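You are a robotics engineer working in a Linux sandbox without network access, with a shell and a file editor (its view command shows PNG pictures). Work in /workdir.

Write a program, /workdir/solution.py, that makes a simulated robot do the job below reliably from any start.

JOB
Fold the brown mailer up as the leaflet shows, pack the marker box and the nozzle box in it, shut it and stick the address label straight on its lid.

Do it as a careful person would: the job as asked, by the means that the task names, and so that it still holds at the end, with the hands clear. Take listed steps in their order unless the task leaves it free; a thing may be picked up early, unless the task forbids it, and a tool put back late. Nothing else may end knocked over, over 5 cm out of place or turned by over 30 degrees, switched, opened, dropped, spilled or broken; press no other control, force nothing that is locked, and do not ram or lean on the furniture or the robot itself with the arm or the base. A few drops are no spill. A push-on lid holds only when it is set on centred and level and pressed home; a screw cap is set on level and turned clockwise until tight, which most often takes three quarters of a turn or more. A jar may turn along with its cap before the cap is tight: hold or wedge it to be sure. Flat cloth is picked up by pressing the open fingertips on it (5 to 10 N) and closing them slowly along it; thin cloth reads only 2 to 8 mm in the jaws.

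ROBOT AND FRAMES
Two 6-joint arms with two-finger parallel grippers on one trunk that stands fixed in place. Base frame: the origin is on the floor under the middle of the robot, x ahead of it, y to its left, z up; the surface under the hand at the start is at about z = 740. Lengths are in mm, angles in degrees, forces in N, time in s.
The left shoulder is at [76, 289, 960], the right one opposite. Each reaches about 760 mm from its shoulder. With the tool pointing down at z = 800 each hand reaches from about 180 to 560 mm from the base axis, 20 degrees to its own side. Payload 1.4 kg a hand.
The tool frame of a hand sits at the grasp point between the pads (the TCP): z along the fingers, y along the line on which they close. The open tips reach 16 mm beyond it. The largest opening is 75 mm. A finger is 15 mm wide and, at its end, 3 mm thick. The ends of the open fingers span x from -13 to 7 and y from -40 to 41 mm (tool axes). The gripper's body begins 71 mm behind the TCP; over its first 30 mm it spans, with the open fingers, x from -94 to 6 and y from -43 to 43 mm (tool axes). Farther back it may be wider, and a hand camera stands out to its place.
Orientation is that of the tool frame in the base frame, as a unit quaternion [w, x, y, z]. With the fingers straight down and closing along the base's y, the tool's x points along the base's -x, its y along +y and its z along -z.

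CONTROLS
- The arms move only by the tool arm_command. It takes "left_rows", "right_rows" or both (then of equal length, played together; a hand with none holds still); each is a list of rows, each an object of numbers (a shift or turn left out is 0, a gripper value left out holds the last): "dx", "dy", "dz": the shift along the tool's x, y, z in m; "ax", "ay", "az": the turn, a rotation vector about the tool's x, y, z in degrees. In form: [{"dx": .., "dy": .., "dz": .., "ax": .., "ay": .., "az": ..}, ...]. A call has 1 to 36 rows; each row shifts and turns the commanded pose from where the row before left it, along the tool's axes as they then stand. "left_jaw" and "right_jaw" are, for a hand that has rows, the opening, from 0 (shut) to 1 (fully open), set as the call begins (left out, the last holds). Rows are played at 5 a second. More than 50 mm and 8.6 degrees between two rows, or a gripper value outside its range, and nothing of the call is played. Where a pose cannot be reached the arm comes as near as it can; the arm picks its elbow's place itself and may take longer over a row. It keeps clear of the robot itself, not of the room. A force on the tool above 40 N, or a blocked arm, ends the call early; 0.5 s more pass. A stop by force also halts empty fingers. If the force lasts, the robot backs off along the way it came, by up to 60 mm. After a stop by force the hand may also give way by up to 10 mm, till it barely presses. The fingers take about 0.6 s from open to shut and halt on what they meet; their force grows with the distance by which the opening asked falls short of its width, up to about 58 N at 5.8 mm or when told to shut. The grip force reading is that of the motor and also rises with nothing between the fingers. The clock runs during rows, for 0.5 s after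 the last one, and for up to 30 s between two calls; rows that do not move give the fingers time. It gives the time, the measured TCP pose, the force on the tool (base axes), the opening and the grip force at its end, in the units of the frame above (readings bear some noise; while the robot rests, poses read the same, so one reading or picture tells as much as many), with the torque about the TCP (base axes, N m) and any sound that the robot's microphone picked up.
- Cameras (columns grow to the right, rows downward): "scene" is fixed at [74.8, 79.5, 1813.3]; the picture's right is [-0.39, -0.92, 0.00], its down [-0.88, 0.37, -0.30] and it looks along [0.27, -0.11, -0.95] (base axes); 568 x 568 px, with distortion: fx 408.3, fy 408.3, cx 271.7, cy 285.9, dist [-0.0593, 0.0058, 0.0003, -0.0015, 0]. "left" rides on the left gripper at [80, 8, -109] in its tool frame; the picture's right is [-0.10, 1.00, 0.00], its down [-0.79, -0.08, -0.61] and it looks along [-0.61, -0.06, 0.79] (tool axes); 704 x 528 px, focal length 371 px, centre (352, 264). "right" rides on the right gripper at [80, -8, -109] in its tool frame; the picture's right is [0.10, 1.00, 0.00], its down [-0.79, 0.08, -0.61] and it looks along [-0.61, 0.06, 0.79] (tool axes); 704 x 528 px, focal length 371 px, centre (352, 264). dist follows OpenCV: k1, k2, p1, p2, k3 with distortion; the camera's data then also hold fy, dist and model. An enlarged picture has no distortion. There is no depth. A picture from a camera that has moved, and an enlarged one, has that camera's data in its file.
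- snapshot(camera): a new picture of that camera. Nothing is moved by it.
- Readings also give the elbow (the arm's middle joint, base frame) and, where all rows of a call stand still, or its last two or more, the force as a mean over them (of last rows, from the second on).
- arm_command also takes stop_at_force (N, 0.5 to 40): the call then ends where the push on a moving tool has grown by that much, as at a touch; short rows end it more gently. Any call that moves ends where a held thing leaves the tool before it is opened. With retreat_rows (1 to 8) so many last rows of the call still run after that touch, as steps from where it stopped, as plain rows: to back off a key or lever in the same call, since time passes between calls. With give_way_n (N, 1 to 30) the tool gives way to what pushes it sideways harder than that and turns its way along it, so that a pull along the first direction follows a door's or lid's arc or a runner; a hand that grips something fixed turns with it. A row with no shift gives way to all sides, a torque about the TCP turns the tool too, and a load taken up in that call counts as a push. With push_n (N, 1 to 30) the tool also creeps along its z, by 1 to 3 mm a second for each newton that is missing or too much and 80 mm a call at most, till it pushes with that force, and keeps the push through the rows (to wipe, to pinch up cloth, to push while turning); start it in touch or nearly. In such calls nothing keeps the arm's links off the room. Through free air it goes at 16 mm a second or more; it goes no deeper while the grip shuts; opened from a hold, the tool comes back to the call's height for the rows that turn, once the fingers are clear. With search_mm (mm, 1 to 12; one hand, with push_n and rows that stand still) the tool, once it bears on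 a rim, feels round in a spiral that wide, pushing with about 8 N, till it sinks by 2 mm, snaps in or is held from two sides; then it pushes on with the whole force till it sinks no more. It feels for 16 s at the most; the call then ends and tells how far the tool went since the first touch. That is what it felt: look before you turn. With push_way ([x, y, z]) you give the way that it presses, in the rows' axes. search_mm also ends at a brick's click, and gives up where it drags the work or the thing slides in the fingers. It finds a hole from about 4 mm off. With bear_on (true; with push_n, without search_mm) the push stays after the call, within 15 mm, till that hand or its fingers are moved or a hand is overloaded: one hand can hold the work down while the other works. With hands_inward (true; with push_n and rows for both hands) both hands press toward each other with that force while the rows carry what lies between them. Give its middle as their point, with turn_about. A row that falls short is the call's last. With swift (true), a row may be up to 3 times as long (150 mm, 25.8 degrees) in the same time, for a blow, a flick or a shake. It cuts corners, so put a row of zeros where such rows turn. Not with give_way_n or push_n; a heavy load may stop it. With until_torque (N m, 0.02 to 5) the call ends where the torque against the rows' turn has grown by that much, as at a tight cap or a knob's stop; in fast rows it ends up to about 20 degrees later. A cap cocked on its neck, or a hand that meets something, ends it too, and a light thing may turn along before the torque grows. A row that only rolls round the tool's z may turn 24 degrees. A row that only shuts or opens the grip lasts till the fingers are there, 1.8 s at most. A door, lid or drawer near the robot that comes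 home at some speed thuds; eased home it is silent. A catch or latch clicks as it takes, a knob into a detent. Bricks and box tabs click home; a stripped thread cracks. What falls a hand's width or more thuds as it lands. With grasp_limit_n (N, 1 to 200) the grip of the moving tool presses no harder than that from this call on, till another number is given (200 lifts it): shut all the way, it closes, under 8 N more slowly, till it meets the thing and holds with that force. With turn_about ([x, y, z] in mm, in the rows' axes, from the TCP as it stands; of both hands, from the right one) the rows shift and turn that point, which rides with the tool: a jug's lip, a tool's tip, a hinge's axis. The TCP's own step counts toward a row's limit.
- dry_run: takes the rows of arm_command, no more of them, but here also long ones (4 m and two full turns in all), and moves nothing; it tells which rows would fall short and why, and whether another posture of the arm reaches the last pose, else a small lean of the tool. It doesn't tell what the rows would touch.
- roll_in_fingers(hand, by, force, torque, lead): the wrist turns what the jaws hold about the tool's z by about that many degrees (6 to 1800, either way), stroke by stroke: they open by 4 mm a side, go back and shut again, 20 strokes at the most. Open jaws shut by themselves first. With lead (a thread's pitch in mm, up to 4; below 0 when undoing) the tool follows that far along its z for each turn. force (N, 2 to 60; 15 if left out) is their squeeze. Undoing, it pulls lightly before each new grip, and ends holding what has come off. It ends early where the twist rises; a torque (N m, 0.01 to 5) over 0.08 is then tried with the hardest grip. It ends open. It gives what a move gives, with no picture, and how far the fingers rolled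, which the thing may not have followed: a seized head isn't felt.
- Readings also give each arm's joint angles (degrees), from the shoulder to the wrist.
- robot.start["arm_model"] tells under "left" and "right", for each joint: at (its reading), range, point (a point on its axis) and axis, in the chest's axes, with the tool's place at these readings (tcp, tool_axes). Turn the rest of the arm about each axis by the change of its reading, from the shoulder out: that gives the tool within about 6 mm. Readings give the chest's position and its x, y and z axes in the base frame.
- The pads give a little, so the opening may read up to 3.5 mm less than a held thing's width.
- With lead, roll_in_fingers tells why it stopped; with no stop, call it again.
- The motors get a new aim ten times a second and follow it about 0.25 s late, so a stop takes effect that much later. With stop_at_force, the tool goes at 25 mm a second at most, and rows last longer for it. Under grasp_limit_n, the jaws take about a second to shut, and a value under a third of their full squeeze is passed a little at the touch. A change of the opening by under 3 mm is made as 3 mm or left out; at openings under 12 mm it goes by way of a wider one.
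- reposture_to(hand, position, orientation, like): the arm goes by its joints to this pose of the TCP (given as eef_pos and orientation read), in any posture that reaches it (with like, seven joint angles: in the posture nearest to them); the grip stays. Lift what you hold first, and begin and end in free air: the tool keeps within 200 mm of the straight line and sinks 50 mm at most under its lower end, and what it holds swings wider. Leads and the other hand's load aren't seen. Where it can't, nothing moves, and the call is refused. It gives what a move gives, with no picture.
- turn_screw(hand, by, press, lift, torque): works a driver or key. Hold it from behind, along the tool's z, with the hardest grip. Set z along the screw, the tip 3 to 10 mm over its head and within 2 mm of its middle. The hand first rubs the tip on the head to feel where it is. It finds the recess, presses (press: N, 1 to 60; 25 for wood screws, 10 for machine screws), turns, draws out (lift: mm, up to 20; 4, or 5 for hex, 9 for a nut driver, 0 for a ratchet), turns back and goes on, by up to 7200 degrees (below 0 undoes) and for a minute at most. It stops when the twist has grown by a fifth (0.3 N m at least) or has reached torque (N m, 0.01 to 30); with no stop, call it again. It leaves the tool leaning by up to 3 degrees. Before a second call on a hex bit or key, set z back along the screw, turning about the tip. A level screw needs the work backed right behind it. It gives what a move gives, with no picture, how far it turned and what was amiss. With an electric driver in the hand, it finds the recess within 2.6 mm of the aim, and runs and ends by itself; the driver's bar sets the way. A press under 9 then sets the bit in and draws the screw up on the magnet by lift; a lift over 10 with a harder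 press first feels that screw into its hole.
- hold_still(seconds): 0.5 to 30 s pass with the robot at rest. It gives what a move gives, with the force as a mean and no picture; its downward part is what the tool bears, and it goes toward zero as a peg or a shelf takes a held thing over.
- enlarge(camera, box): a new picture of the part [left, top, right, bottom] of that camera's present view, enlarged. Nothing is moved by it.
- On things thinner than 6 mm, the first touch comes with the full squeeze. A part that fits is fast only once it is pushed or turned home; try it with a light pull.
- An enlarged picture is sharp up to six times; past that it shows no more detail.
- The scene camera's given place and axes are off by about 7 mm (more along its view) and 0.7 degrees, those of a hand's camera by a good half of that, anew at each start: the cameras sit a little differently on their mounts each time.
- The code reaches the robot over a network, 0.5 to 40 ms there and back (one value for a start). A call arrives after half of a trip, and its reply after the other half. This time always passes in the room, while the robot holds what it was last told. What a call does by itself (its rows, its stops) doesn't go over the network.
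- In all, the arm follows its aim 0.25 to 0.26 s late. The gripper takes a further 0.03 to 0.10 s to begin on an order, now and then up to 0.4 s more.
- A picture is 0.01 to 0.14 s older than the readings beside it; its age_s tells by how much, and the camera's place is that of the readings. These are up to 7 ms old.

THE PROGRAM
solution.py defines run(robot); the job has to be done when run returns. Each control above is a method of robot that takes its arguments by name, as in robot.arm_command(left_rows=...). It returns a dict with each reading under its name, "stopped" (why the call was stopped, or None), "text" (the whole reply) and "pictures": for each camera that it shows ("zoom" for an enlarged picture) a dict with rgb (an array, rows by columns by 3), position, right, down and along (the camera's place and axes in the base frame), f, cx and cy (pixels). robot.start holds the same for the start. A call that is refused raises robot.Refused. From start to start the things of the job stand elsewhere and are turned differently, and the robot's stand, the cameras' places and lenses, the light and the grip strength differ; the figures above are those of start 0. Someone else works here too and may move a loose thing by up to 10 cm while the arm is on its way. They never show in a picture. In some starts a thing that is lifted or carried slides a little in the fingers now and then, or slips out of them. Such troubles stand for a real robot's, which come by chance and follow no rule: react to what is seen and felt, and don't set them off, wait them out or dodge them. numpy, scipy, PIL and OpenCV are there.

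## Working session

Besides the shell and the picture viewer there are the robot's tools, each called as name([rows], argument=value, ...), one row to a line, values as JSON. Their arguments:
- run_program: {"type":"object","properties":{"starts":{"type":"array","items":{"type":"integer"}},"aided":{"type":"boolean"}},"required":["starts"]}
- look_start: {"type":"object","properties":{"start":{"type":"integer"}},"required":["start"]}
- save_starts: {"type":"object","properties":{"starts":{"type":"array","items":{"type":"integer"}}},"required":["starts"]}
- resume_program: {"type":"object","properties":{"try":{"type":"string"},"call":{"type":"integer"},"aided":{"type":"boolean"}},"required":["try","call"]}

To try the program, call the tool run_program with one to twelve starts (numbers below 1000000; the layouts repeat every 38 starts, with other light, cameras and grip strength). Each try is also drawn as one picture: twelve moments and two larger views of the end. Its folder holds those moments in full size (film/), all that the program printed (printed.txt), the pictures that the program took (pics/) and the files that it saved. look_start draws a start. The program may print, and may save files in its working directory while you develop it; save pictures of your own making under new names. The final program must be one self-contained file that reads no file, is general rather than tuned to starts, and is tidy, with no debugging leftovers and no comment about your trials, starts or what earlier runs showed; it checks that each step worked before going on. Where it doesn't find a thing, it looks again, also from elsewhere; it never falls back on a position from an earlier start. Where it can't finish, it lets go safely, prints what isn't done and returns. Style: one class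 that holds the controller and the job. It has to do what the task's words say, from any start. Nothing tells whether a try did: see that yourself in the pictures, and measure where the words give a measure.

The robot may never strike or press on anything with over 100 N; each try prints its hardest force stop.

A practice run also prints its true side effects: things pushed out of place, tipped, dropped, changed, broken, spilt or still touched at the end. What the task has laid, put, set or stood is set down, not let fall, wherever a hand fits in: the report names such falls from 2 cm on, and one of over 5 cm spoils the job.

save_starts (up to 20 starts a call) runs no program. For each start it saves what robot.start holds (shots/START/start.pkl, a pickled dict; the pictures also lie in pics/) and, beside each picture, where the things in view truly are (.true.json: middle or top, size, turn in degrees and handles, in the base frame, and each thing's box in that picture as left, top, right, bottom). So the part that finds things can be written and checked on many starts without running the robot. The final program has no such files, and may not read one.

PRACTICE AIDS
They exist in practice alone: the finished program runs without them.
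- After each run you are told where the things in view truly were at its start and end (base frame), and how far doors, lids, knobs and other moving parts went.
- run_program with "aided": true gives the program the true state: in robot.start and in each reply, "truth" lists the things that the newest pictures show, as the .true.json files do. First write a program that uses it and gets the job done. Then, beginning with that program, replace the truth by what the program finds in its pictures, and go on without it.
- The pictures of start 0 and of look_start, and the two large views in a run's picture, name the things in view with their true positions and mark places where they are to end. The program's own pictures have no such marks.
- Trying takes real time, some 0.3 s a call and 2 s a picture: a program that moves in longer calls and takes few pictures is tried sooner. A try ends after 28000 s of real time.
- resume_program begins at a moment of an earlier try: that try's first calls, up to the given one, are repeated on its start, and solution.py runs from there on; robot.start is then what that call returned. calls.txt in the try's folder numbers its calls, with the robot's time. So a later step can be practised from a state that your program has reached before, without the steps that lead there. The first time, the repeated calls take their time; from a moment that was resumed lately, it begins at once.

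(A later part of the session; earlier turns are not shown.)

```bash
cd /workdir; cat w/geo.py w/ctl.py
```

```text
import copy
import re
from types import SimpleNamespace

import cv2
import numpy as np
from scipy.ndimage import map_coordinates
from scipy.spatial.transform import Rotation

X, Y, Z = np.eye(3)
O = np.zeros(3)
FREE = np.zeros(6)                               # no force and no moment
HANDS = ('left', 'right')
SIDE = {'left': -1, 'right': 1}
OTHER = {'left': 'right', 'right': 'left'}
TABLE = 740.
MID = 1.4                                        # half the card's thickness
STIFF = np.array([80, 80, 80, 10, 10, 10.])      # joint stiffness, N m / rad
DEAD = np.array([.39, .75, .55, .38, .38, .36])  # how far the joints lag by friction and play, degrees
PLAY = np.array([.15, 0, 0, 0, 0, 0])            # the part of that lag which the readings do not show
HOME = np.array([0, 30, 90, 40, 90, 0.])


# ---- geometry (mm, degrees)

def unit(v):
    v = np.asarray(v, float)
    return v / np.linalg.norm(v, axis=-1, keepdims=True)


def rot(v):
    """Rotation matrix of a rotation vector."""
    return cv2.Rodrigues(np.radians(np.asarray(v, float)))[0]


def rotvec(R):
    return np.degrees(Rotation.from_matrix(R).as_rotvec())


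def pose(p, R=np.eye(3)):
    M = np.eye(4)
    M[:3, :3], M[:3, 3] = R, p
    return M


def nudge(d):
    """The pose of a shift d[:3] and a turn d[3:6]."""
    return pose(d[:3], rot(d[3:6]))


def flat(x, y, yaw, z=TABLE):
    return pose([x, y, z], rot(Z * yaw))


def yaw_of(M):
    return np.degrees(np.arctan2(M[1, 0], M[0, 0]))


def inv(M):
    return pose(-M[:3, 3] @ M[:3, :3], M[:3, :3].T)


def put(M, P):
    """Points P of the frame M, in that frame's parent."""
    return np.asarray(P, float) @ M[:3, :3].T + M[:3, 3]


def between(A, B, t):
    return pose(A[:3, 3] + (B[:3, 3] - A[:3, 3]) * t, A[:3, :3] @ rot(t * rotvec(A[:3, :3].T @ B[:3, :3])))


def gap(A, B):
    return np.linalg.norm(A[:3, 3] - B[:3, 3]), np.linalg.norm(rotvec(A[:3, :3].T @ B[:3, :3]))


def frame(z, x):
    z = unit(z)
    x = unit(x - z * (x @ z))
    return np.c_[x, np.cross(z, x), z]


def tilt(camera, *leans):
    """Fingers down with the camera toward `camera`, then swung (toward, degrees) by each lean in turn."""
    R = frame(-Z, camera)
    for toward, degrees in leans:
        R = rot(unit(np.cross(-Z, toward)) * degrees) @ R
    return R


def heading(degrees):
    return rot(Z * degrees) @ X


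def swung(u, angle, along, inward=0.):
    """A vector in a flap that points along u when flat and is raised by `angle`."""
    c, s = np.cos(np.radians(angle)), np.sin(np.radians(angle))
    return along * (u * c + Z * s) + inward * (Z * c - u * s)


def box_gap(centres, radii, box):
    """Least distance from spheres (last axis) to a box given as (pose, half sizes)."""
    M, half = box
    d = np.abs((centres - M[:3, 3]) @ M[:3, :3]) - half
    return (np.linalg.norm(np.maximum(d, 0), axis=-1) + np.minimum(d.max(-1), 0) - radii).min(-1)


# ---- an arm; its tool frame is taken at the fingertips

TIP = pose([0, 0, 16.])
FINGER_ENDS = np.array([[5.7, -39.5, -1.3], [5.7, 39.5, -1.3]])
FINGERS = slice(13, 29)                          # among the spheres of bulk()
PLATFORM = pose([0, 0, 820]), np.array([160, 440, 74])


def arm_of(model, chest):
    used = [0, 1, 3, 4, 5, 6]
    points = put(chest, np.array(model['point'])[used])
    axes = unit(model['axis'][:2] + model['axis'][3:]) @ chest[:3, :3].T
    U, _, V = np.linalg.svd(np.array(model['tool_axes']).T)
    twists = np.zeros((6, 4, 4))
    for W, p, a in zip(twists, points, axes):
        W[:3, :3], W[:3, 3] = np.cross(np.eye(3), a), np.cross(p, a)
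    return SimpleNamespace(zero=np.array(model['at'])[used], range=np.array(model['range'])[used], points=points,
                           axes=axes, twists=twists, tool=chest @ pose(model['tcp'], U @ V) @ TIP)


def chain(arm, q):
    """Tool pose, and a point and the direction of each joint's axis; q may hold many postures."""
    a = np.radians(q - arm.zero)[..., None, None]
    M = np.eye(4) + np.sin(a) * arm.twists + (1 - np.cos(a)) * (arm.twists @ arm.twists)
    for i in range(1, 6):
        M[..., i, :, :] = M[..., i - 1, :, :] @ M[..., i, :, :]
    R = M[..., :3, :3]
    return M[..., 5, :, :] @ arm.tool, (R @ arm.points[..., None])[..., 0] + M[..., :3, 3], (R @ arm.axes[..., None])[..., 0]


def fk(arm, q):
    return chain(arm, q)[0]


def ik(arm, G, q, margin=4):
    """The posture nearest to q for the tool pose G, and how far it falls short."""
    weight = np.array([1, 1, 1, 3, 3, 3.])
    for _ in range(50):
        M, P, A = chain(arm, q)
        e = np.r_[G[:3, 3] - M[:3, 3], rotvec(G[:3, :3] @ M[:3, :3].T)] * weight
        if np.abs(e).max() < .03:
            break
        J = np.r_[np.radians(np.cross(A, M[:3, 3] - P)).T, A.T] * weight[:, None]
        step = np.linalg.solve(J.T @ J + .1 * np.eye(6), J.T @ e)
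        last, q = q, np.clip(q + step * min(1, 20 / np.abs(step).max()), arm.range[:, 0] + margin, arm.range[:, 1] - margin)
        if np.abs(q - last).max() < 1e-3:
            break
    return q, np.linalg.norm(e)


def yielding(arm, q, load):
    """How far the soft joints give way under a force and moment (N, N mm) at the fingertips."""
    M, P, A = chain(arm, q)
    return np.degrees((np.cross(A, M[:3, 3] - P) @ load[:3] + A @ load[3:]) / 1000 / STIFF)


def bulk(arm, q, jaw):
    """Centres and radii of spheres that fill the hand, the wrist, the forearm and the upper arm."""
    M, P, A = chain(arm, q)
    wide = max(33, jaw / 2 + 17)
    hand = [(x, y, -92, 16) for x in (-78, -44, -10) for y in (-wide, 0, wide)]
    hand += [(-44, 0, -130, 33), (-44, 0, -170, 35), (85, 0, -133, 22), (45, 0, -115, 12)]
    finger = ((0, 1, -6, 6), (-6, 2, -20, 9), (-2, 4, -38, 8), (-23, 4, -38, 8),
              (-5, 9, -58, 11), (-26, 9, -58, 11), (-45, 9, -58, 11), (-70, 12, -70, 13))
    hand = np.array(hand + [(x, g * (jaw / 2 + y), z, r) for g in (-1, 1) for x, y, z, r in finger], float)
    shoulder, elbow, wrist = P[..., 1:2, :], P[..., 2:3, :], P[..., 3:4, :]
    motor = A[..., 4:5, :] * np.sign(arm.axes[4] @ (arm.points[4] - arm.points[5]))
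    steps = np.linspace(0, 1, 5)[:, None]
    centres = [hand[:, :3] @ np.swapaxes(M[..., :3, :3], -1, -2) + M[..., None, :3, 3], P[..., 4:5, :] + motor * np.array([[12], [40]]),
               wrist + (elbow - wrist) * steps, elbow + (shoulder - elbow) * steps[1:4]]
    return np.concatenate(centres, -2), np.r_[hand[:, 3], 36, 36, 45, 40, 40, 45, 50, 45, 40, 40]


# ---- the things

def slab(outline, low, high, step=5):
    """A flat body: its corners, its bounding box, and points along its lower and upper rim with their directions."""
    corners = np.array([[(x, y, z) for x, y in outline] for z in (low, high)], float)
    sides = np.roll(corners[0], -1, 0) - corners[0]
    counts = (np.linalg.norm(sides, axis=1) / step).astype(int)
    rim = np.array([a + side * (i + .5) / n for a, side, n in zip(corners[0], sides, counts) for i in range(n)])
    least, most = corners.min((0, 1)), corners.max((0, 1))
    return SimpleNamespace(corners=corners.reshape(-1, 3), centre=pose((least + most) / 2), half=(most - least) / 2,
                           rim=np.array([rim, rim + (high - low) * Z]), along=np.repeat(unit(sides), counts, 0))


def block(x, y, z, step=4):
    return slab([(x / 2, -y / 2), (x / 2, y / 2), (-x / 2, y / 2), (-x / 2, -y / 2)], -z / 2, z / 2, step)


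def blank():
    """The mailer's panels. X runs to the right and Y toward the lid, from the middle of the bottom's underside."""
    def panel(parent, hinge, out, outline):
        return SimpleNamespace(parent=parent, out=out, hinge=out * hinge + MID * Z, **vars(slab(outline, 0, 2 * MID)))

    def whole(half):
        return half + [(-x, y) for x, y in half[::-1]]

    panels = {'bottom': panel(None, 0, X, whole([(93.2, -56.4), (93.2, 56.4)])),
              'front wall': panel('bottom', 56.4, -Y, whole([(3, -111), (9, -115), (12, -121.2), (89.9, -121.2), (89.9, -56.4)])),
              'back wall': panel('bottom', 56.4, Y, whole([(89.9, 56.4), (89.9, 121.5)])),
              'lid': panel('back wall', 121.5, Y, whole([(82.3, 121.5), (82.3, 231)])),
              'tuck flap': panel('lid', 231, Y, whole([(77.5, 231), (77.5, 272), (75.5, 280), (72, 285), (65, 290), (57, 291)]))}
    ear = [(89.9, 59.5), (138, 59.5), (142, 64), (142, 103), (117, 117.5), (89.9, 119)]
    inner = [(228, 17), (230.7, 21), (230.7, 38), (228, 42), (228, 51), (165.1, 53.7)]
    sides = {'front ear': ('front wall', 89.9, [(x, -y) for x, y in ear]),
             'back ear': ('back wall', 89.9, ear),
             'outer wall': ('bottom', 93.2, [(93.2, -57.3), (158.3, -57.3), (158.3, 57.3), (93.2, 57.3)]),
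             'wall top': ('outer wall', 158.3, [(158.3, -54), (165.1, -53.7), (165.1, 53.7), (158.3, 54)]),
             'inner wall': ('wall top', 165.1, inner + [(x, -y) for x, y in inner[::-1]]),
             'wing': ('lid', 82.3, [(82.3, 125), (96, 128), (108, 135), (120, 146), (129, 157), (138, 171), (138, 205), (82.3, 225.5)])}
    for side, g in SIDE.items():
        for name, (parent, hinge, outline) in sides.items():
            parent = f'{side} {parent}' if parent in sides else parent
            panels[f'{side} {name}'] = panel(parent, hinge, g * X, [(g * x, y) for x, y in outline])
    return panels


PANELS = blank()
BOXES = ('marker box', 'nozzle box')
# Each other thing: the height of its frame, and its bodies in that frame.
SHAPES = {'marker box': (TABLE + 18, [(np.eye(4), block(135, 48, 20))]),
          'nozzle box': (TABLE + 18, [(np.eye(4), block(75, 46, 20))]),
          'board': (TABLE + 4, [(np.eye(4), block(220, 170, 8))]),
          'label': (TABLE + 75, [(np.eye(4), block(50, 85, .2, 2))]),
          'feeder': (TABLE + 75, [(pose([0, 41, -38]), block(120, 118, 74))]),
          'leaflet': (TABLE, [(pose([0, 80, 133], rot(X * 59)), block(420, 310, 4, 12)), (pose([0, 95, 2]), block(420, 190, 4, 12))])}


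def folded(M, angles):
    """The frame of each panel, for a mailer at M with these hinge angles."""
    frames = {None: M}
    for name, panel in PANELS.items():
        R = rot(np.array([panel.out[1], -panel.out[0], 0]) * angles.get(name, 0))
        frames[name] = frames[panel.parent] @ pose(panel.hinge - R @ panel.hinge, R)
    del frames[None]
    return frames


def bodies(name, M, angles=None):
    """The (frame, slab) pairs that make up a thing at M."""
    if name == 'mailer':
        return [(F, PANELS[n]) for n, F in folded(M, angles).items()]
    return [(M @ F, body) for F, body in SHAPES[name][1]]


def corners_of(parts):
    return np.concatenate([put(F, body.corners) for F, body in parts])


def rims_of(parts):
    return np.concatenate([put(F, body.rim) for F, body in parts], 1)


# ---- pictures

def project(view, P):
    """Pixels of points, and pixels per mm at each."""
    Q = (P - view.C[:3, 3]) @ view.C[:3, :3]
    scale = view.f / np.maximum(Q[..., 2], 10)
    return Q[..., :2] * scale[..., None] + view.centre, scale


def sample(image, u, outside=0):
    return map_coordinates(image, [u[..., 1], u[..., 0]], order=1, cval=outside)


def silhouette(shape, parts, pixels):
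    mask = np.zeros(shape, 'u1')
    for F, body in parts:
        hull = cv2.convexHull((np.clip(pixels(put(F, body.corners)), -2e4, 2e4) * 8).round().astype('i4'))
        cv2.fillConvexPoly(mask, hull, 1, shift=3)
    return mask


def likeness(rgb, name, whole=True):
    """How much each pixel looks like the thing: about 1 on it, 0 round it. A box's black end only counts if `whole`."""
    r, g, b = cv2.GaussianBlur(rgb.astype('f4'), (0, 0), .8).transpose(2, 0, 1)
    light, pale = r + g + b + 40, np.minimum(np.minimum(r, g), b) - 90
    red, yellow = (r - g) / light, (g - b) / light
    if name in ('mailer', 'board'):
        return np.clip((red + yellow) / .16, -.6, 1.25)
    if name == 'label':
        return np.clip(pale / 110, -.3, 1.3)
    if name == 'leaflet':
        return np.clip(pale / 50, 0, 1) * np.clip(np.minimum(2.2 - red / .022, 1.2 + red / .012), 0, 1)
    colour = np.minimum((red - .12) / .07, (yellow - .06) / .06) if name == 'marker box' else (-red - .07) / .07
    return np.clip(np.maximum(colour, (3.4 - 5 * light / np.median(light)) * whole), 0, 1)
from geo import *


class Ctl:
    def __init__(self, robot):
        self.robot, self.reading, self.heard = robot, robot.start, ''
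        self.dry = None                                          # in a rehearsal: what may be touched, and the least room so far
        chest = pose(self.reading['chest position'], np.array(self.reading['chest axes']).T)
        self.arm = {h: arm_of(self.reading['arm_model'][h], chest) for h in HANDS}
        self.offset = {h: np.zeros(6) for h in HANDS}            # what the joint readings lack
        self.stand = np.eye(4)                                   # how the trunk truly stands
        self.mount = {c: np.zeros(6) for c in (*HANDS, 'scene')}  # error in the pose of each camera
        self.jaw = {h: 75. for h in HANDS}
        self.aim, self.sent, self.goal, self.way, self.load = {}, {}, {}, {}, {}
        self.adrift = {h: False for h in HANDS}
        for h in HANDS:
            self.anchor(h)
        self.lens = {c: self.view(c, self.reading['pictures'][c]) for c in self.mount}
        self.where, self.angles = {}, {n: 0. for n in PANELS}
        self.locked, self.packed, self.labelled = (), (), False
        self.table = 160, 1100                                   # its front and back edge
        self.random = np.random.default_rng(0)

    # ---- readings

    @property
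    def M(self):
        return self.where['mailer']

    def call(self, name, **arguments):
        reply = getattr(self.robot, name)(**arguments)
        if 'left_eef_pos' in reply:
            self.reading = reply
            self.heard += ' '.join(re.findall(r'heard: (.*)', reply['text']))
        return reply

    def expect(self, fact, trouble):
        if not (fact or self.dry):
            raise RuntimeError(trouble)

    def read(self, h):
        w, *v = self.reading[h + '_orientation']
        return pose(self.reading[h + '_eef_pos'], Rotation.from_quat([*v, w]).as_matrix()) @ TIP

    def joints(self, h):
        if self.dry:
            return self.goal[h]
        return ik(self.arm[h], self.read(h), np.delete(self.reading[h + '_joint angles'], 2), -5)[0] - PLAY * self.way[h]

    def tool(self, h, q=None):
        """Where the fingertips truly are at these joint readings (the present ones if left out)."""
        return self.stand @ fk(self.arm[h], (self.joints(h) if q is None else q) + self.offset[h])

    def meant(self, h):
        """The pose that the hand was last sent to, in the mailer's frame."""
        return inv(self.M) @ self.tool(h, self.goal[h])

    def at(self, h):
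        return inv(self.M) @ self.tool(h)

    def anchor(self, h):
        self.aim[h], self.way[h], self.load[h] = self.read(h), np.zeros(6), FREE
        self.goal[h] = self.sent[h] = self.joints(h)

    # ---- planning

    def solve(self, h, G, q=None):
        """Joint readings that put the fingertips at G, or None."""
        for seed in (self.goal[h], HOME) if q is None else (q,):
            q, short = ik(self.arm[h], inv(self.stand) @ G, seed + self.offset[h])
            if short < 3:
                return q - self.offset[h]
        return None

    def spheres(self, h, q, jaw):
        centres, radii = bulk(self.arm[h], q + self.offset[h], jaw)
        return put(self.stand, centres), radii

    def parts(self, *names):
        return [part for name in names if name in self.where for part in bodies(name, self.where[name], self.angles)]

    def clearance(self, h, q, jaw, touching=()):
        """Free room round the arm in each posture; `touching` names what it may come close to, or its 'fingers'."""
        centres, radii = self.spheres(h, q, jaw)
        if 'fingers' in touching:
            centres, radii = np.delete(centres, FINGERS, -2), np.delete(radii, FINGERS)
        g = OTHER[h]
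        others, sizes = self.spheres(g, self.goal[g], self.jaw[g])
        room = (np.linalg.norm(centres[..., None, :] - others, axis=-1) - sizes - radii[:, None]).min((-1, -2))
        if 'table' not in touching:
            room = np.minimum(room, (centres[..., 2] - radii).min(-1) - TABLE)
        for box in [PLATFORM] + self.obstacles(touching):
            room = np.minimum(room, box_gap(centres, radii, box))
        return room

    def obstacles(self, but):
        return [(F @ body.centre, body.half) for F, body in self.parts(*(name for name in self.where if name not in but))]

    def rehearse(self, M, touching, action, *arguments):
        """The least room that the arms would have for an action with the mailer at M; nothing moves."""
        ghost = copy.copy(self)
        for name in ('where', 'angles', 'goal', 'way', 'load', 'jaw'):
            setattr(ghost, name, dict(getattr(self, name)))
        ghost.where['mailer'], ghost.dry = M, SimpleNamespace(touching=('mailer', 'table', *touching), room=99)
        try:
            getattr(ghost, action)(*arguments)
        except RuntimeError:
            return -99
        return ghost.dry.room

    def route(self, h, end, jaw, touching=()):
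        """Postures from the present one to `end` that keep clear of everything known."""
        start = self.goal[h]
        need = min(20, *(self.clearance(h, np.array([start, end]), jaw, touching) - 2))
        t = np.linspace(0, 1, 31)
        bumps = np.sin(np.pi * t[:, None] * [1, 2, 3])
        line = start + t[:, None] * (end - start)
        wanted = np.minimum(20, need + 150 * np.minimum(t, 1 - t))
        if (self.clearance(h, line, jaw, touching) > wanted - 1).all():
            return line
        low, high = self.arm[h].range.T + np.array([[3], [-3]]) - self.offset[h]
        best = np.zeros((3, 6))
        for attempt in range(40):
            tries = best + self.random.normal(size=(24, 3, 6)) * np.array([[12], [7], [4]]) * self.random.random((24, 1, 1))
            tries[0] = best
            paths = np.clip(line + bumps @ tries, np.minimum(low, line), np.maximum(high, line))
            lack = np.maximum(wanted - self.clearance(h, paths, jaw, touching), 0)
            pick = np.argmin(lack.sum(1) + lack.max(1) + .02 * np.abs(tries).sum((1, 2)))
            best = tries[pick]
            if lack[pick].max() < (1 if attempt < 25 else 8):
                return paths[pick]
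        raise RuntimeError(f'no clear way for the {h} hand')

    # ---- moving

    def place(self, p, R, force=O, moment=O):
        """A waypoint given in the mailer's frame: fingertip pose, and the force and moment to exert there."""
        return self.M @ pose(p, R), np.r_[self.M[:3, :3] @ force, self.M[:3, :3] @ moment]

    def rows(self, h, poses):
        """Rows that take the hand's aim through the poses, and for each row the pose that it heads for."""
        rows, heads = [], []
        for k, B in enumerate(poses):
            A = self.aim[h]
            far, turn = gap(A @ inv(TIP), B @ inv(TIP))
            n = int(max(far / 44, turn / 8)) + 1
            if len(rows) + n > 36:
                break
            for i in range(1, n + 1):
                G = between(A, B, i / n)
                D = TIP @ inv(self.aim[h]) @ G @ inv(TIP)
                rows.append(dict(zip(('dx', 'dy', 'dz', 'ax', 'ay', 'az'), map(float, [*D[:3, 3] / 1000, *rotvec(D[:3, :3])]))))
                heads.append(k)
                self.aim[h] = G
        return rows, heads

    def play(self, h, postures, **options):
        """Sends the hand through the postures. A flap that parts from the fingers only interrupts it."""
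        if self.dry:
            return
        poses, g = list(fk(self.arm[h], np.array(postures))), OTHER[h]
        for _ in range(12):
            rows, heads = self.rows(h, poses)
            reply = self.call('arm_command', **{h + '_rows': rows, h + '_jaw': self.jaw[h] / 75}, **options)
            stopped = reply['stopped'] or ''
            if 'left the tool' in stopped:
                held = self.aim[g]
                for hand in HANDS:
                    self.aim[hand], self.adrift[hand] = self.read(hand), True
                self.call('arm_command', **{g + '_rows': self.rows(g, [held])[0]})
                row = re.search(r'row (\d+)', stopped)
                poses = poses[heads[min(int(row[1]), len(heads)) - 1] if row else 0:]
            elif stopped or 'out of reach' in reply['text']:
                break
            else:
                poses = poses[heads[-1] + 1:]
                if not poses:
                    self.sent[h] = postures[-1]
                    return
        for hand in HANDS if stopped else (h,):
            self.anchor(hand)
            self.adrift[hand] = True
        raise RuntimeError(f"the {h} arm was stopped: {stopped or 'out of reach'}")

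    def follow(self, h, path, **options):
        """Plays (posture, load) pairs, leading each joint by what the load and its friction hold back."""
        arm, postures = self.arm[h], []
        last = self.goal[h] + yielding(arm, self.goal[h], self.load[h])
        for q, load in path:
            lead = q + yielding(arm, q, load)
            self.way[h] = np.clip(self.way[h] + (lead - last) / .1, -1, 1)
            postures.append(lead + DEAD * self.way[h])
            last, self.goal[h], self.load[h] = lead, q, load
        if self.dry:
            self.dry.room = min(self.dry.room, self.clearance(h, np.array([q for q, _ in path]), self.jaw[h], self.dry.touching).min(),
                                box_gap(*self.spheres(h, np.array(postures), self.jaw[h]), PLATFORM).min())
        self.play(h, postures, **options)

    def move(self, h, waypoints, step=20, turn=6, **options):
        """Straight lines through the waypoints, at most `step` mm and `turn` degrees a row."""
        q, load, path = self.goal[h], self.load[h], []
        A = self.tool(h, q)
        for B, wanted in waypoints:
            far, angle = gap(A, B)
            change = np.linalg.norm((wanted - load) * [1, 1, 1, .01, .01, .01])
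            n = int(max(far / step, angle / turn, change / step * 5) - .01) + 1
            for i in range(1, n + 1):
                q = self.solve(h, between(A, B, i / n), q)
                if q is None:
                    raise RuntimeError(f'the {h} hand cannot reach {B[:3, 3].round()}')
                path.append((q, load + (wanted - load) * i / n))
            A, load = B, wanted
        self.follow(h, path, **options)

    def travel(self, h, waypoint, jaw=None, touching=()):
        """Goes to a pose through free air, round whatever is in the way."""
        end = self.solve(h, waypoint[0])
        if end is None:
            raise RuntimeError(f'the {h} hand cannot reach {waypoint[0][:3, 3].round()}')
        jaw = self.jaw[h] if jaw is None else jaw
        path = np.array([end, end]) if self.dry else self.route(h, end, max(jaw, self.jaw[h]), touching)
        run = np.r_[0, np.cumsum(np.abs(np.diff(path, axis=0) * [1.5, 1.3, 1.3, 1, 1, .8]).max(1))] + np.linspace(0, 1e-6, len(path))
        marks = np.linspace(0, run[-1], int(run[-1] / 6) + 2)[1:]
        self.jaw[h] = jaw
        self.follow(h, [(q, FREE) for q in np.array([np.interp(marks, run, joint) for joint in path.T]).T])
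        if self.adrift[h] and not self.dry:
            self.realign(h)

    def realign(self, h):
        """After a stop the robot's aim is not quite known: names it outright."""
        G = self.aim[h] @ inv(TIP)
        self.call('reposture_to', hand=h, position=G[:3, 3].tolist(), orientation=np.roll(Rotation.from_matrix(G[:3, :3]).as_quat(), 1).tolist())
        self.adrift[h] = False

    def grip(self, h, jaw, limit=200):
        self.jaw[h] = jaw
        self.play(h, [self.sent[h]] * 4, grasp_limit_n=limit)
        return self.reading[h + '_width']

    def settle(self, h, within=1.):
        """Nudges the joints past their friction till the fingertips are where they were sent."""
        for _ in range(4):
            q = self.joints(h)
            if gap(self.tool(h, q), self.tool(h, self.goal[h]))[0] < within:
                return
            error = self.goal[h] - q
            moving = np.abs(error) > .04
            taut = (self.sent[h] - q) * np.sign(error) > .7 * DEAD
            self.way[h] = np.where(moving, np.sign(error), self.way[h])
            self.play(h, [np.where(moving, np.where(taut, self.sent[h] + error, self.goal[h] + .8 * DEAD * np.sign(error)), self.sent[h])])

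    def wait(self, seconds):
        if not self.dry:
            self.call('hold_still', seconds=seconds)

    def lift(self, h, by=40, way=Z):
        """Takes the load off, then draws the hand away."""
        G = self.meant(h)
        self.move(h, [self.place(G[:3, 3] + way * d, G[:3, :3]) for d in (2, by)])

    def park(self, h):
        """Takes the hand out of the way, farther where it would hide the mailer from the scene camera."""
        g, eye = SIDE[h], self.lens['scene'].C[:3, 3]
        x, y = self.M[:2, 3] if 'mailer' in self.where else (400, 0)
        rays = unit(np.array([(x + a, y + b, TABLE + 30) for a in range(-100, 201, 50) for b in range(-150, 151, 50)]) - eye)
        options = []
        for cost, p, camera in ((0, [290, -g * 400, 930], [-1, -g * .7, 0]), (.1, [120, -g * 520, 960], [-1, g * .3, 0])):
            G = pose(p, tilt(unit(camera)))
            centres, radii = self.spheres(h, self.solve(h, G, HOME), 75)
            hidden = (np.linalg.norm(np.cross((centres - eye)[:, None], rays), axis=-1) < 1.2 * radii[:, None]).any(0)
            options.append((cost + hidden.mean(), G))
        G = min(options, key=lambda option: option[0])[1]
        if gap(G, self.tool(h, self.goal[h]))[0] > 30:
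            self.travel(h, (G, FREE), 75)
```

```bash
cd /workdir; cat w/eye.py w/dev.py
```

```text
from ctl import *


class Eye(Ctl):
    # ---- seeing

    def view(self, camera, picture):
        """A picture with its camera's pose on what carries it, and that carrier's joint readings."""
        U, _, V = np.linalg.svd(np.c_[picture['right'], picture['down'], picture['along']])
        given, fixed = pose(picture['position'], U @ V), camera == 'scene'
        view = SimpleNamespace(camera=camera, rgb=picture['rgb'], f=picture['f'], centre=np.array([picture['cx'], picture['cy']]),
                               seat=given if fixed else inv(self.read(camera)) @ given, q=None if fixed else self.joints(camera))
        view.C = self.eye(view, view.q)
        return view

    def eye(self, view, q):
        """The true pose of a view's camera when its arm reads q."""
        error = self.mount[view.camera]
        seat = pose(view.seat[:3, 3] + error[:3], rot(error[3:]) @ view.seat[:3, :3])
        return seat if q is None else self.tool(view.camera, q) @ seat

    def hide(self, view, names=()):
        """Marks what the arms and the named things cover in a view, and with these things all that lies off the table."""
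        view.hidden = silhouette(view.rgb.shape[:2], self.parts(*names), lambda P: project(view, P)[0])
        view.hidden = cv2.dilate(view.hidden, np.ones((9, 9), 'u1'))
        if names:
            v, u = np.indices(view.hidden.shape, 'f4')
            dx, dz = ((u - view.centre[0]) * row[0] + (v - view.centre[1]) * row[1] + view.f * row[2] for row in view.C[[0, 2]])
            x = view.C[0, 3] + dx * (TABLE - view.C[2, 3]) / np.minimum(dz, -1)
            view.hidden[(x < self.table[0]) | (x > self.table[1])] = 1
        for h in HANDS:
            centres, radii = self.spheres(h, self.joints(h), self.reading[h + '_width'])
            for u, scale, r in zip(*project(view, centres), radii):
                if scale * r < .45 * view.f:
                    cv2.circle(view.hidden, u.round().astype(int).tolist(), int(scale * (1.2 * r + 4)), 1, -1)
        return view

    def shoot(self, camera, points=None, names=()):
        """A new picture; that of the scene camera is enlarged to the points."""
        if camera != 'scene':
            return self.hide(self.view(camera, self.call('snapshot', camera=camera)['pictures'][camera]), names)
        u, size = project(self.lens[camera], points)[0], len(self.lens[camera].rgb)
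        half = np.clip(np.ptp(u, axis=0).max() / 2 + 12, 45, size / 2)
        middle = np.clip((u.min(0) + u.max(0)) / 2, half, size - half)
        return self.hide(self.view(camera, self.call('enlarge', camera=camera, box=[*map(float, middle - half), *map(float, middle + half)])['pictures']['zoom']), names)

    def views(self, name, cameras=('scene', *HANDS), margin=25):
        """New pictures from those cameras that have the thing in sight."""
        parts, views = self.parts(name), []
        others = [n for n in self.where if n != name] if name == 'mailer' else []
        for camera in cameras:
            lens = SimpleNamespace(**vars(self.lens[camera]))
            lens.C = self.eye(lens, None if camera == 'scene' else self.joints(camera))
            if len(self.contour(self.hide(lens, others), parts)[0]) > 15:
                points = corners_of(parts)
                views.append(self.shoot(camera, np.r_[points + margin, points - margin, points + margin * (X - Y), points - margin * (X - Y)], others))
        return views

    def contour(self, view, parts):
        """The rim points (level, index) that bound a thing's silhouette in a view, and the way out of it at each."""
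        P, along = rims_of(parts), np.concatenate([body.along @ F[:3, :3].T for F, body in parts])
        out = unit(np.cross(along, P[0] - view.C[:3, 3]) + 1e-9)
        out = np.array([-out, out]) * np.where((out * (P[1] - P[0])).sum(-1) < 0, -1, 1)[:, None]
        u, scale = project(view, P)
        mask = silhouette(view.rgb.shape[:2], parts, lambda Q: project(view, Q)[0]) | view.hidden
        clear = (sample(view.hidden, u, 1) == 0) & (scale < view.f / 30)
        for far in (.3, 3):
            clear &= sample(mask, project(view, P + out * (far + 1.5 / scale)[..., None])[0], 1) == 0
        level, index = np.nonzero(clear)
        return level, index, out[level, index]

    def fit(self, views, name, M, spread, hinges=None, reaches=(14, 9, 6, 4, 2.5, 2)):
        """Moves a thing's model, within `spread` and the hinges' spreads, till its silhouette meets the pictures' edges."""
        hinges = hinges or {}
        images, prior = [likeness(view.rgb, name) for view in views], np.r_[spread, list(hinges.values())] ** -2.

        def state(x):
            return M @ nudge(x), {**self.angles, **{n: self.angles[n] + d for n, d in zip(hinges, x[6:])}}

        x = np.zeros(len(prior))
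        for reach in reaches:
            parts = bodies(name, *state(x))
            P = rims_of(parts)
            slopes = np.array([(rims_of(bodies(name, *state(x + .05 * e))) - P) / .05 for e in np.eye(len(x))])
            J, misses, shown = [np.zeros((0, len(x)))], [np.zeros(0)], 0
            for view, image in zip(views, images):
                level, index, out = self.contour(view, parts)
                points = P[level, index]
                steps = np.maximum(reach / 14, .4 / project(view, points)[1])[:, None] * np.arange(-17, 18)
                u = project(view, points[:, None] + out[:, None] * steps[..., None])[0]
                values, covered = np.cumsum(sample(image, u), 1), np.cumsum(sample(view.hidden, u, 1), 1)
                edges = (2 * values[:, 4:-4] - values[:, :-8] - values[:, 8:]) / 4 * (covered[:, 8:] == covered[:, :-8])
                peak = np.clip((edges * (1 - np.linspace(-.6, .6, edges.shape[1]) ** 2)).argmax(1), 1, edges.shape[1] - 2)
                a, b, c = (edges[np.arange(len(peak)), peak + k] for k in (-1, 0, 1))
                miss = (peak - 12.5 + np.clip((a - c) / (2 * (a - 2 * b + c) - 1e-6), -1, 1)) * steps[:, 18]
                J.append((slopes[:, level, index] * out).sum(-1).T[b > .14])
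                misses.append(miss[b > .14])
                shown += len(index)
            J, misses, d = np.concatenate(J), np.concatenate(misses), np.zeros(len(x))
            for _ in range(5):
                rest = misses - J @ d
                weight = 1 / (1 + (rest / max(.9, reach / 4)) ** 2) / 6
                known = J.T @ (J * weight[:, None]) + np.diag(prior)
                d = np.linalg.solve(known, J.T @ (weight * misses) - prior * x)
            x = x + d
        met = np.sum(np.abs(rest) < 1.8)
        return SimpleNamespace(M=state(x)[0], angles=state(x)[1], met=met, share=met / max(shown, 1), cov=np.linalg.inv(known))

    def search(self, views, name, middle, span, yaws, z=None, cell=4, whole=True):
        """The pose within `span` of `middle` where a thing's silhouette stands out best in the pictures."""
        z = (TABLE if name == 'mailer' else SHAPES[name][0]) if z is None else z
        size = np.linalg.norm(corners_of(bodies(name, np.eye(4), self.angles)), axis=1).max()
        k, (m, n) = int(1.15 * size / cell) + 8, (np.ones(2) * span / cell).astype(int)
        grid = np.stack(np.meshgrid(np.arange(-m - k, m + k + 1) * cell + middle[0], np.arange(-n - k, n + k + 1) * cell + middle[1], z, indexing='ij'), -1)[:, :, 0]
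        tops = []
        for view in views:
            u = project(view, grid)[0]
            seen = (sample(view.hidden, u, 1) == 0).astype('f4')
            tops.append((seen, seen * sample(likeness(view.rgb, name, whole), u)))
        best = []
        for yaw in yaws:
            sums, parts = np.zeros((2, 2, 2 * m + 1, 2 * n + 1)), bodies(name, flat(*middle[:2], yaw, z), self.angles)
            for view, top in zip(views, tops):
                eye = view.C[:3, 3]
                inside = silhouette((2 * k + 1,) * 2, parts, lambda P: ((eye + (P - eye) * (eye[2] - z) / np.maximum(eye[2] - P[:, 2:], 20))[:, 1::-1] - middle[1::-1]) / cell + k)
                ring = cv2.dilate(inside, np.ones((9, 9), 'u1')) - inside
                sums += [[cv2.matchTemplate(image, (mask / max(mask.sum(), 1)).astype('f4'), cv2.TM_CCORR) for image in top] for mask in (inside, ring)]
            means = sums[:, 1] / (sums[:, 0] + 1e-3)
            score = (means[0] - means[1]) * np.sqrt(np.clip(sums[:, 0].min(0) / .8, 0, 1))
            i, j = np.unravel_index(score.argmax(), score.shape)
            best.append((score[i, j], middle[0] + (i - m) * cell, middle[1] + (j - n) * cell, yaw))
        score, *found = max(best)
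        return flat(*found, z), score

    def vantages(self, h, point, count, far=(190, 340)):
        """Postures, as unlike each other as may be, in which the hand's camera looks at the point."""
        q = self.random.uniform([-95, -10, 20, -50, 50, -108], [95, 100, 150, 80, 130, 108], (60000, 6))
        tools = self.tool(h, q)
        seen = np.einsum('nji,nj->ni', tools[:, :3, :3], point - tools[:, :3, 3])
        Q = put(inv(self.lens[h].seat), seen)
        q = q[(tools[:, 2, 2] < -.6) & (Q[:, 2] > far[0]) & (Q[:, 2] < far[1]) & (np.abs(Q[:, 0]) < .4 * Q[:, 2]) &
              (np.abs(Q[:, 1] / Q[:, 2] + .28) < .22) & (np.abs(tools[:, 1, 3] - point[1]) < 200) &
              (tools[:, 2, :3] @ self.lens[h].seat[:3, 3] + tools[:, 2, 3] > point[2] + 175)]
        q = q[self.clearance(h, q, 75) > 45]
        chosen = []
        while len(chosen) < min(count, len(q)):
            apart = [np.linalg.norm((q - p) * [1, 1, 1, 1, 1.5, .7], axis=1) for p in chosen or [q.mean(0)]]
            chosen.append(q[np.min(apart, 0).argmax() if chosen else apart[0].argmin()])
        return sorted(chosen, key=lambda p: p[5])

    def find(self, views, name, middle=(450, 0), span=(280, 620), z=None):
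        """Searches the pictures for a thing and fits it there; None if nothing looks like it."""
        cell, least = {'mailer': (6, .35), 'leaflet': (6, .33), 'board': (4, .3), 'label': (3, .6)}.get(name, (3, .22))
        yaws = np.arange(*{'mailer': (-180, 180), 'leaflet': (-120, -59)}.get(name, (-180, 0)), 6)
        M, score = self.search(views, name, np.array(middle), np.array(span), yaws, z, cell, False)
        M, near = self.search(views, name, M[:3, 3], 10 * cell, yaws, z, cell)
        if max(score, near * (name not in BOXES)) < least:
            return None
        M = self.search(views, name, M[:3, 3], 5 * cell, yaw_of(M) + np.arange(-6, 7, 2), z, cell)[0]
        return self.fit(views, name, M, [12, 12, .01, .01, .01, 5], reaches=(12, 8, 5, 3, 2)).M

    def discover(self, *names, least=0):
        """Finds things on the table. The hands look from at least so many more places, and from others while any is missing."""
        views = [self.shoot('scene', np.array([(x, y, TABLE) for x in (150, 750) for y in (-620, 620)]))] + [self.shoot(h) for h in HANDS]
        missing = list(names)
        for count, (h, x, y) in enumerate(((None, 0, 0), ('left', 460, 340), ('right', 480, -390), ('left', 380, 120), ('right', 380, -150),
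                                           ('left', 350, 420), ('right', 350, -480))):
            for q in self.vantages(h, np.array([x, y, TABLE + 40]), 1, (300, 440)) if h else ():
                self.travel(h, (self.tool(h, q), FREE), 75)
                views.append(self.shoot(h))
                self.park(h)
            for name in list(missing) * (count >= least):
                near = {'leaflet': ((620, 0), (240, 620)), 'board': (self.where.get(BOXES[0], np.eye(4))[:2, 3], (140, 140))}
                M = self.find(views, name, *near.get(name, ()))
                if M is not None:
                    self.where[name] = M
                    missing.remove(name)
            if not missing:
                return
        raise RuntimeError(f"cannot find the {' or the '.join(missing)}")

    def scan(self, views, hinge):
        """The angle of a hinge at which the mailer's silhouette best covers the brown in the pictures."""
        angles = np.arange(0, 121, 4)
        gains = -np.abs(angles - self.angles[hinge]) * 2.
        for view in views:
            worth = (np.clip(likeness(view.rgb, 'mailer'), 0, 1) - .5) * (view.hidden == 0) / project(view, self.M[:3, 3])[1] ** 2
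            for i, angle in enumerate(angles):
                parts = bodies('mailer', self.M, {**self.angles, hinge: angle})
                gains[i] += worth[silhouette(worth.shape, parts, lambda P: project(view, P)[0]) > 0].sum()
        return float(angles[gains.argmax()])

    def look(self, *hinges):
        """Finds the mailer anew, with the angles of the named hinges. Tells how far it lies from where it was thought to be."""
        if self.dry:
            return 0
        before, views, spread = self.M, self.views('mailer'), [8, 8, .01, .01, .01, 3]
        for hinge in hinges:
            self.angles[hinge] = self.scan(views, hinge)
        fit = self.fit(views, 'mailer', before, spread, dict.fromkeys(hinges, 5))
        if fit.share < .7:
            views = self.views('mailer', margin=120)
            self.where['mailer'] = self.search(views, 'mailer', before[:3, 3], 140, yaw_of(before) + np.arange(-40, 41, 4))[0]
            for hinge in hinges:
                self.angles[hinge] = self.scan(views, hinge)
            moved = self.fit(views, 'mailer', self.M, spread, dict.fromkeys(hinges, 5))
            fit = moved if moved.share > fit.share + .1 else fit
        self.where['mailer'], self.angles = flat(*fit.M[:2, 3], yaw_of(fit.M)), fit.angles
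        far, turn = gap(before, self.M)
        return far + 2 * turn

    def locate(self, name, cameras):
        """Finds a small thing anew near its last place, and gives up the move if it has gone."""
        if not self.dry:
            before = self.where[name]
            M = self.find(self.views(name, cameras, 40), name, before[:2, 3], (45, 45), before[2, 3])
            self.expect(M is not None, f'the {name} is not where it was')
            self.where[name] = M = M if M[:3, 0] @ before[:3, 0] > 0 else M @ flat(0, 0, 180, 0)
            self.expect(gap(M, before)[0] < 25 and gap(M, before)[1] < 20, f'the {name} has moved')

    def fingertips(self, h, views):
        """Pixels of the open fingers' ends, which are dark in all of the hand's pictures."""
        red, lens = np.max([view.rgb[..., 0] for view in views], 0).astype('f4'), SimpleNamespace(**vars(self.lens[h]))
        lens.C, found = lens.seat, []
        for u, v in project(lens, FINGER_ENDS)[0].astype(int):
            patch = cv2.resize(red[v - 40:v + 50, u - 40:u + 40], None, fx=4, fy=4, interpolation=cv2.INTER_CUBIC)
            dark = patch < (np.percentile(patch[:80], 30) + np.percentile(patch[-100:], 15)) / 2
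            _, labels, sizes, _ = cv2.connectedComponentsWithStats(cv2.morphologyEx(dark.astype('u1'), cv2.MORPH_OPEN, np.ones((9, 9), 'u1')))
            rows, columns = np.nonzero(labels == 1 + sizes[1:, 4].argmax())
            found.append([u - 40.5 + (columns[rows < rows.min() + 12].mean() + .5) / 4, v - 40.5 + rows.min() / 4])
        return np.array(found)

    def adjust(self, sights, ends):
        """Solves for the errors of joints, trunk and cameras that make all sights of the flat blank agree."""
        spread = np.r_[np.tile([1, 1, 1, 2, 2.5, 2.5, 3, 3, 3, .3, .3, .3], 2), 10, 10, 8, .5, .5, 1, 5, .5, 1, 30, 30, 10]
        start, trunk = self.M, pose([0, 0, 900])
        weights = [np.linalg.inv(np.linalg.cholesky(cov / 4 + np.diag([.7] * 3 + [.17] * 3) ** 2 * (view.camera != 'scene'))) for view, _, cov in sights]

        def misses(x):
            errors = x * spread
            for i, h in enumerate(HANDS):
                self.offset[h], self.mount[h] = errors[12 * i:12 * i + 6], errors[12 * i + 6:12 * i + 12]
            self.mount['scene'], self.stand = errors[24:30], trunk @ nudge(np.r_[0, 0, errors[30:33], 0]) @ inv(trunk)
            self.where['mailer'], out = start @ flat(*errors[33:], 0), [x]
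            for (view, seen, _), weight in zip(sights, weights):
                E = inv(self.eye(view, view.q) @ seen) @ self.M
                out.append(weight @ np.r_[E[:3, 3], np.degrees(cv2.Rodrigues(E[:3, :3])[0][:, 0])])
            for h in HANDS:
                lens = SimpleNamespace(**{**vars(self.lens[h]), 'C': self.eye(self.lens[h], None)})
                out.append((project(lens, FINGER_ENDS)[0] - ends[h]).ravel() / .8)
            return np.concatenate(out)

        x = np.zeros(36)
        for scale in (100, 10, 4, 3, 3):
            rest = misses(x)
            J = np.array([misses(x + 1e-3 * e) - rest for e in np.eye(36)]).T * 1e3
            weight = np.r_[np.ones(36), 1 / (1 + (rest[36:] / scale) ** 2)]
            x -= np.linalg.solve(J.T @ (J * weight[:, None]), J.T @ (weight * rest))
        return misses(x)

    def calibrate(self):
        """Looks at the flat blank from many postures to learn where the hands and cameras truly are."""
        for _ in range(3):
            views = self.views('mailer', ['scene'])
            for h in HANDS:
                for q in self.vantages(h, self.M[:3, 3], 9):
                    self.travel(h, (self.tool(h, q), FREE), 75)
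                    views.append(self.shoot(h, names=['leaflet', 'board']))
                self.park(h)
            if self.solve_errors(views + self.views('mailer', ['scene'])):
                return
            self.discover(['mailer'])
        raise RuntimeError('the pictures of the blank do not agree')

    def solve_errors(self, views):
        """Calibrates from pictures of the flat blank and finds the table's edge; false if the blank moved between them."""
        ends = {h: self.fingertips(h, [view for view in views if view.camera == h]) for h in HANDS}
        for reaches in ((24, 16, 10, 6, 4, 2.5, 2), (8, 5, 3, 2, 2)):
            sights = []
            for view in views:
                view.C, M = self.eye(view, view.q), self.M
                if reaches[0] > 10:
                    M = self.search([view], 'mailer', M[:3, 3], 42, yaw_of(M) + np.arange(-6, 7, 3), cell=6)[0]
                fit = self.fit([view], 'mailer', M, [30, 30, 20, 4, 4, 4], reaches=reaches)
                if fit.share > .6 and fit.met > 30:
                    sights.append((view, inv(view.C) @ fit.M, fit.cov))
            misses = self.adjust(sights, ends)[36:-8].reshape(-1, 6)
        good = [view.camera for (view, _, _), miss in zip(sights, misses) if np.linalg.norm(miss) < 8]
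        ahead = np.arange(160, 1100, 3.)
        grid, sums = np.array([[(x, y, TABLE) for y in range(-300, 301, 10)] for x in ahead]), np.zeros((2, len(ahead)))
        for view in views:
            view.C = self.eye(view, view.q)
            u = project(view, grid)[0]
            seen = sample(view.hidden | silhouette(view.hidden.shape, self.parts('mailer'), lambda P: project(view, P)[0]), u, 1) == 0
            sums += (seen * (sample(likeness(view.rgb, 'mailer'), u) > .45)).sum(1), seen.sum(1)
        off = ahead[sums[0] > .5 * sums[1] + 5]
        self.table = off[off < self.M[0, 3] - 100].max(initial=160), off[off > self.M[0, 3] + 250].min(initial=1100)
        return min(map(good.count, HANDS)) >= 5 and good.count('scene') == 2
import os, pickle, sys, time, traceback
from geo import *
np.set_printoptions(precision=1,suppress=True,linewidth=170)
def short(n): return ''.join(w[0] for w in n.split()) if 'wing' not in n and n!='lid' else n.replace('left ','l').replace('right ','r')
class Dev:
    n=0; truth={}; T0=None; tries=2; limit=1500; verbose=False; until=None
    def log(s,*a):
        if not s.dry:
            with open('log.txt','a') as f: print(*a,file=f)
    def call(s,name,**k):
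        try: r=super().call(name,**k)
        except Exception as e: s.n+=1; s.log('  REFUSED',s.n,name,str(e)[:200]); raise
        s.n+=1
        extra=[l for l in r.get('text','').split('\n') if not l.startswith(('time','left_','right_','chest','left joints','right joints','stops so far'))]
        if extra and name in('arm_command','hold_still','reposture_to'): s.log('  >>',s.n,' | '.join(extra)[:200])
        if name in('snapshot','enlarge'): s.truth={**s.truth,**{t['name'].replace('brown mailer ','').replace('lid wing','wing'):t for t in r.get('truth',[])}}
        return r
    def true(s,name='brown mailer',dy=0):
        t=s.truth.get(name)
        if t is None or s.T0 is None: return None
        return s.T0@flat(*t['centre'][:2],t['yaw']+dy,t['centre'][2])
    def err(s,M,name='brown mailer',dy=0):
        T=s.true(name,dy)
        if T is None: return '?'
        E=inv(T)@M; return '(%.0f,%.0f,%.1f)'%(*E[:2,3],(yaw_of(E)+90)%180-90)+(' tilt %d'%s.truth[name]['tilt'] if s.truth[name]['tilt'] else '')
    def views(s,name,*a,**k):
        s.V=super().views(name,*a,**k); return s.V
    def fit(s,*a,**k):
        f=super().fit(*a,**k); s.fits=getattr(s,'fits',[])[-3:]+['%.2f/%d'%(f.share,f.met)]; return f
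    def keep(s,tag,name=None):
        os.makedirs('ov',exist_ok=True)
        if s.V: cv2.imwrite(f'ov/{s.n}.jpg',np.hstack([overlay(s,v,name,size=400,tag=f'{s.n} {tag} {v.camera}') for v in s.V])[...,::-1])
        V=[SimpleNamespace(**{**vars(v),'rgb':cv2.imencode('.jpg',v.rgb,[1,95])[1],'hidden':cv2.imencode('.png',v.hidden)[1]}) for v in s.V]
        pickle.dump(dict(V=V,truth=s.truth,T0=s.T0,before=s.before,where=s.where,angles=s.angles,tag=tag),open(f'ov/{s.n}.pkl','wb'))
    def look(s,*hinges):
        if s.dry: return 0
        s.truth={}; s.fits=[]; s.before=(dict(s.where),dict(s.angles),hinges); t=time.process_time(); d=super().look(*hinges); tag=sys._getframe(1).f_code.co_name
        if tag=='verify': tag=sys._getframe(2).f_code.co_name
        A=' '.join('%s %d/%d'%(short(n),s.angles[n],t['now']) for n,t in s.truth.items() if n in s.angles and 'now' in t and (n in hinges or abs(t['now']-s.angles[n])>5))
        A+=''.join(' %s %d/?'%(short(n),s.angles[n]) for n in hinges if n not in s.truth)
        s.log('  look',s.n,tag,''.join(v.camera[0] for v in s.V),'moved %.0f'%d,'M(%d,%d,%d)'%(*s.M[:2,3],yaw_of(s.M)),'err',s.err(s.M),*s.fits,A,'%.1fs'%(time.process_time()-t)); s.keep(tag,'mailer'); return d
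    def locate(s,name,cameras):
        if s.dry: return
        s.truth={}; s.fits=[]; s.before=(dict(s.where),dict(s.angles),())
        try: super().locate(name,cameras)
        finally:
            s.log('  locate',s.n,name,''.join(v.camera[0] for v in s.V),'moved %.0f %.0f'%gap(s.before[0][name],s.where[name]),'err',s.err(s.where[name],*(('address label',0) if name=='label' else (name,90))),*s.fits); s.keep('locate',name)
    def grip(s,h,*a,**k):
        w=super().grip(h,*a,**k)
        if a[0]==0: s.log('  grip',s.n,h[0],w)
        return w
    def move(s,h,*a,**k):
        super().move(h,*a,**k)
        if s.verbose and not s.dry:
            f=sys._getframe(1); s.log('    ',s.n,f.f_code.co_name,f.f_lineno,h[0],'at',s.at(h)[:3,3],'lag',(s.meant(h)-s.at(h))[:3,3],'w',s.reading[h+'_width'])
    def calibrate(s):
        super().calibrate(); t=s.truth.get('brown mailer')
        if t: s.T0=s.M@inv(flat(*t['centre'][:2],t['yaw']))
        s.log('cal',s.n,'M',s.M[:2,3],round(yaw_of(s.M)),'table',np.array(s.table),'res',np.sort(np.linalg.norm(s.res[36:-8].reshape(-1,6),axis=1))[[-1,-2,-3,-10]],len(s.res[36:-8])//6,'tips',np.abs(s.res[-8:]).max().round(1))
    def adjust(s,*a):
        s.res=super().adjust(*a); return s.res
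    def discover(s,*names,**k):
        s.V=[]; s.before=(dict(s.where),dict(s.angles),())
        try: super().discover(*names,**k)
        finally:
            s.log('discover',s.n,*[f"{short(n)} {s.where[n][:2,3].round()} {yaw_of(s.where[n]):.0f} "+(s.err(s.where[n],*(('address label',0) if n=='label' else (n,90))) if n in('label',*BOXES) else '') for n in names if n in s.where]); s.keep('discover')
    def find(s,views,*a,**k):
        s.V=views; return super().find(views,*a,**k)
    def arrange(s,ways,t):
        t0=time.process_time(); w=super().arrange(ways,t)
        s.log('  way',*[('(%d,%d,%d)'%(*x[:2,3],round(yaw_of(x))) if isinstance(x,np.ndarray) else x) for x in w],'%.0fs'%(time.process_time()-t0)); return w
    def withdraw(s):
        e=sys.exc_info()[1]; super().withdraw()
    def expect(s,fact,trouble):
        if not fact: s.log('  !!',s.n,trouble)
        super().expect(fact,trouble)
    def work(s):
        tries=[]
        while step:=next(s.steps(),None):
            s.mark(step[0])
            if time.time()-s.began>s.limit or (s.until and s.until in step[0]): s.log('STOP'); return
            tries.append((step[0],s.step(*step)))
            if tries.count(tries[-1])>=s.tries+(tries[-1][1]=='slide') and (next(s.steps(),None) or [0])[0]==step[0]: s.mark('GAVE UP'); return
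        s.mark('DONE')
    def save(s):
        os.makedirs('st',exist_ok=True); pickle.dump({k:v for k,v in s.__dict__.items() if k not in('robot','V','reading')},open(f'st/{s.n}.pkl','wb'))
    def mark(s,tag): s.wait(.5); s.save(); s.log('==',s.n,tag,'t=%d real=%d cpu=%d'%(s.reading['time'],time.time()-s.began,time.process_time()))
    @classmethod
    def resume(c,robot,run,n):
        s=c.__new__(c); s.__dict__=pickle.load(open(f'/workdir/runs/{run}/st/{n}.pkl','rb')); s.robot=robot; s.reading=robot.start; s.began=time.time()
        for k in('tries','limit','verbose','until'): s.__dict__.pop(k,None)
        return s
    @classmethod
    def main(c,robot,run=None,n=None):
        import contextlib
        if run: s=c.resume(robot,run,n)
        else: s=c(robot); s.began=time.time()
        class Out:
            def write(o,t):
                if t.strip(): s.log('  PRINT',t.strip())
            def flush(o): pass
        with contextlib.redirect_stdout(Out()):
            try:
                if not run: s.prepare()
                s.work()
            except Exception: s.log(traceback.format_exc()[-900:])
def overlay(s,v,name=None,M=None,angles=None,size=None,tag=''):
    im=v.rgb.copy(); im[cv2.morphologyEx(v.hidden,cv2.MORPH_GRADIENT,np.ones((2,2),'u1'))>0]=(255,0,255)
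    for nm in ([name] if name else s.where):
        if nm not in s.where: continue
        parts=bodies(nm,s.where[nm] if M is None else M,angles or s.angles); l,i,o=s.contour(v,parts)
        for u in project(v,rims_of(parts)[l,i])[0]: cv2.circle(im,(u*8).round().astype(int).tolist(),10,(0,255,0),-1,cv2.LINE_AA,3)
    if size: im=cv2.resize(im,(int(size*im.shape[1]/im.shape[0]),size),interpolation=cv2.INTER_AREA)
    cv2.putText(im,tag,(3,14),0,.5,(255,255,0),1); return im
def sheet(ims,cols,out='/tmp/m.png'):
    h=max(i.shape[0] for i in ims); w=max(i.shape[1] for i in ims); W=np.zeros((h*((len(ims)-1)//cols+1),w*cols,3),'u1')
    for k,i in enumerate(ims): W[k//cols*h:k//cols*h+i.shape[0],k%cols*w:k%cols*w+i.shape[1]]=i
    cv2.imwrite(out,W[...,::-1])
def load(path):
    D=pickle.load(open(path,'rb'))
    for v in D['V']: v.rgb=cv2.imdecode(v.rgb,1); v.hidden=cv2.imdecode(v.hidden,0)
    return D
```

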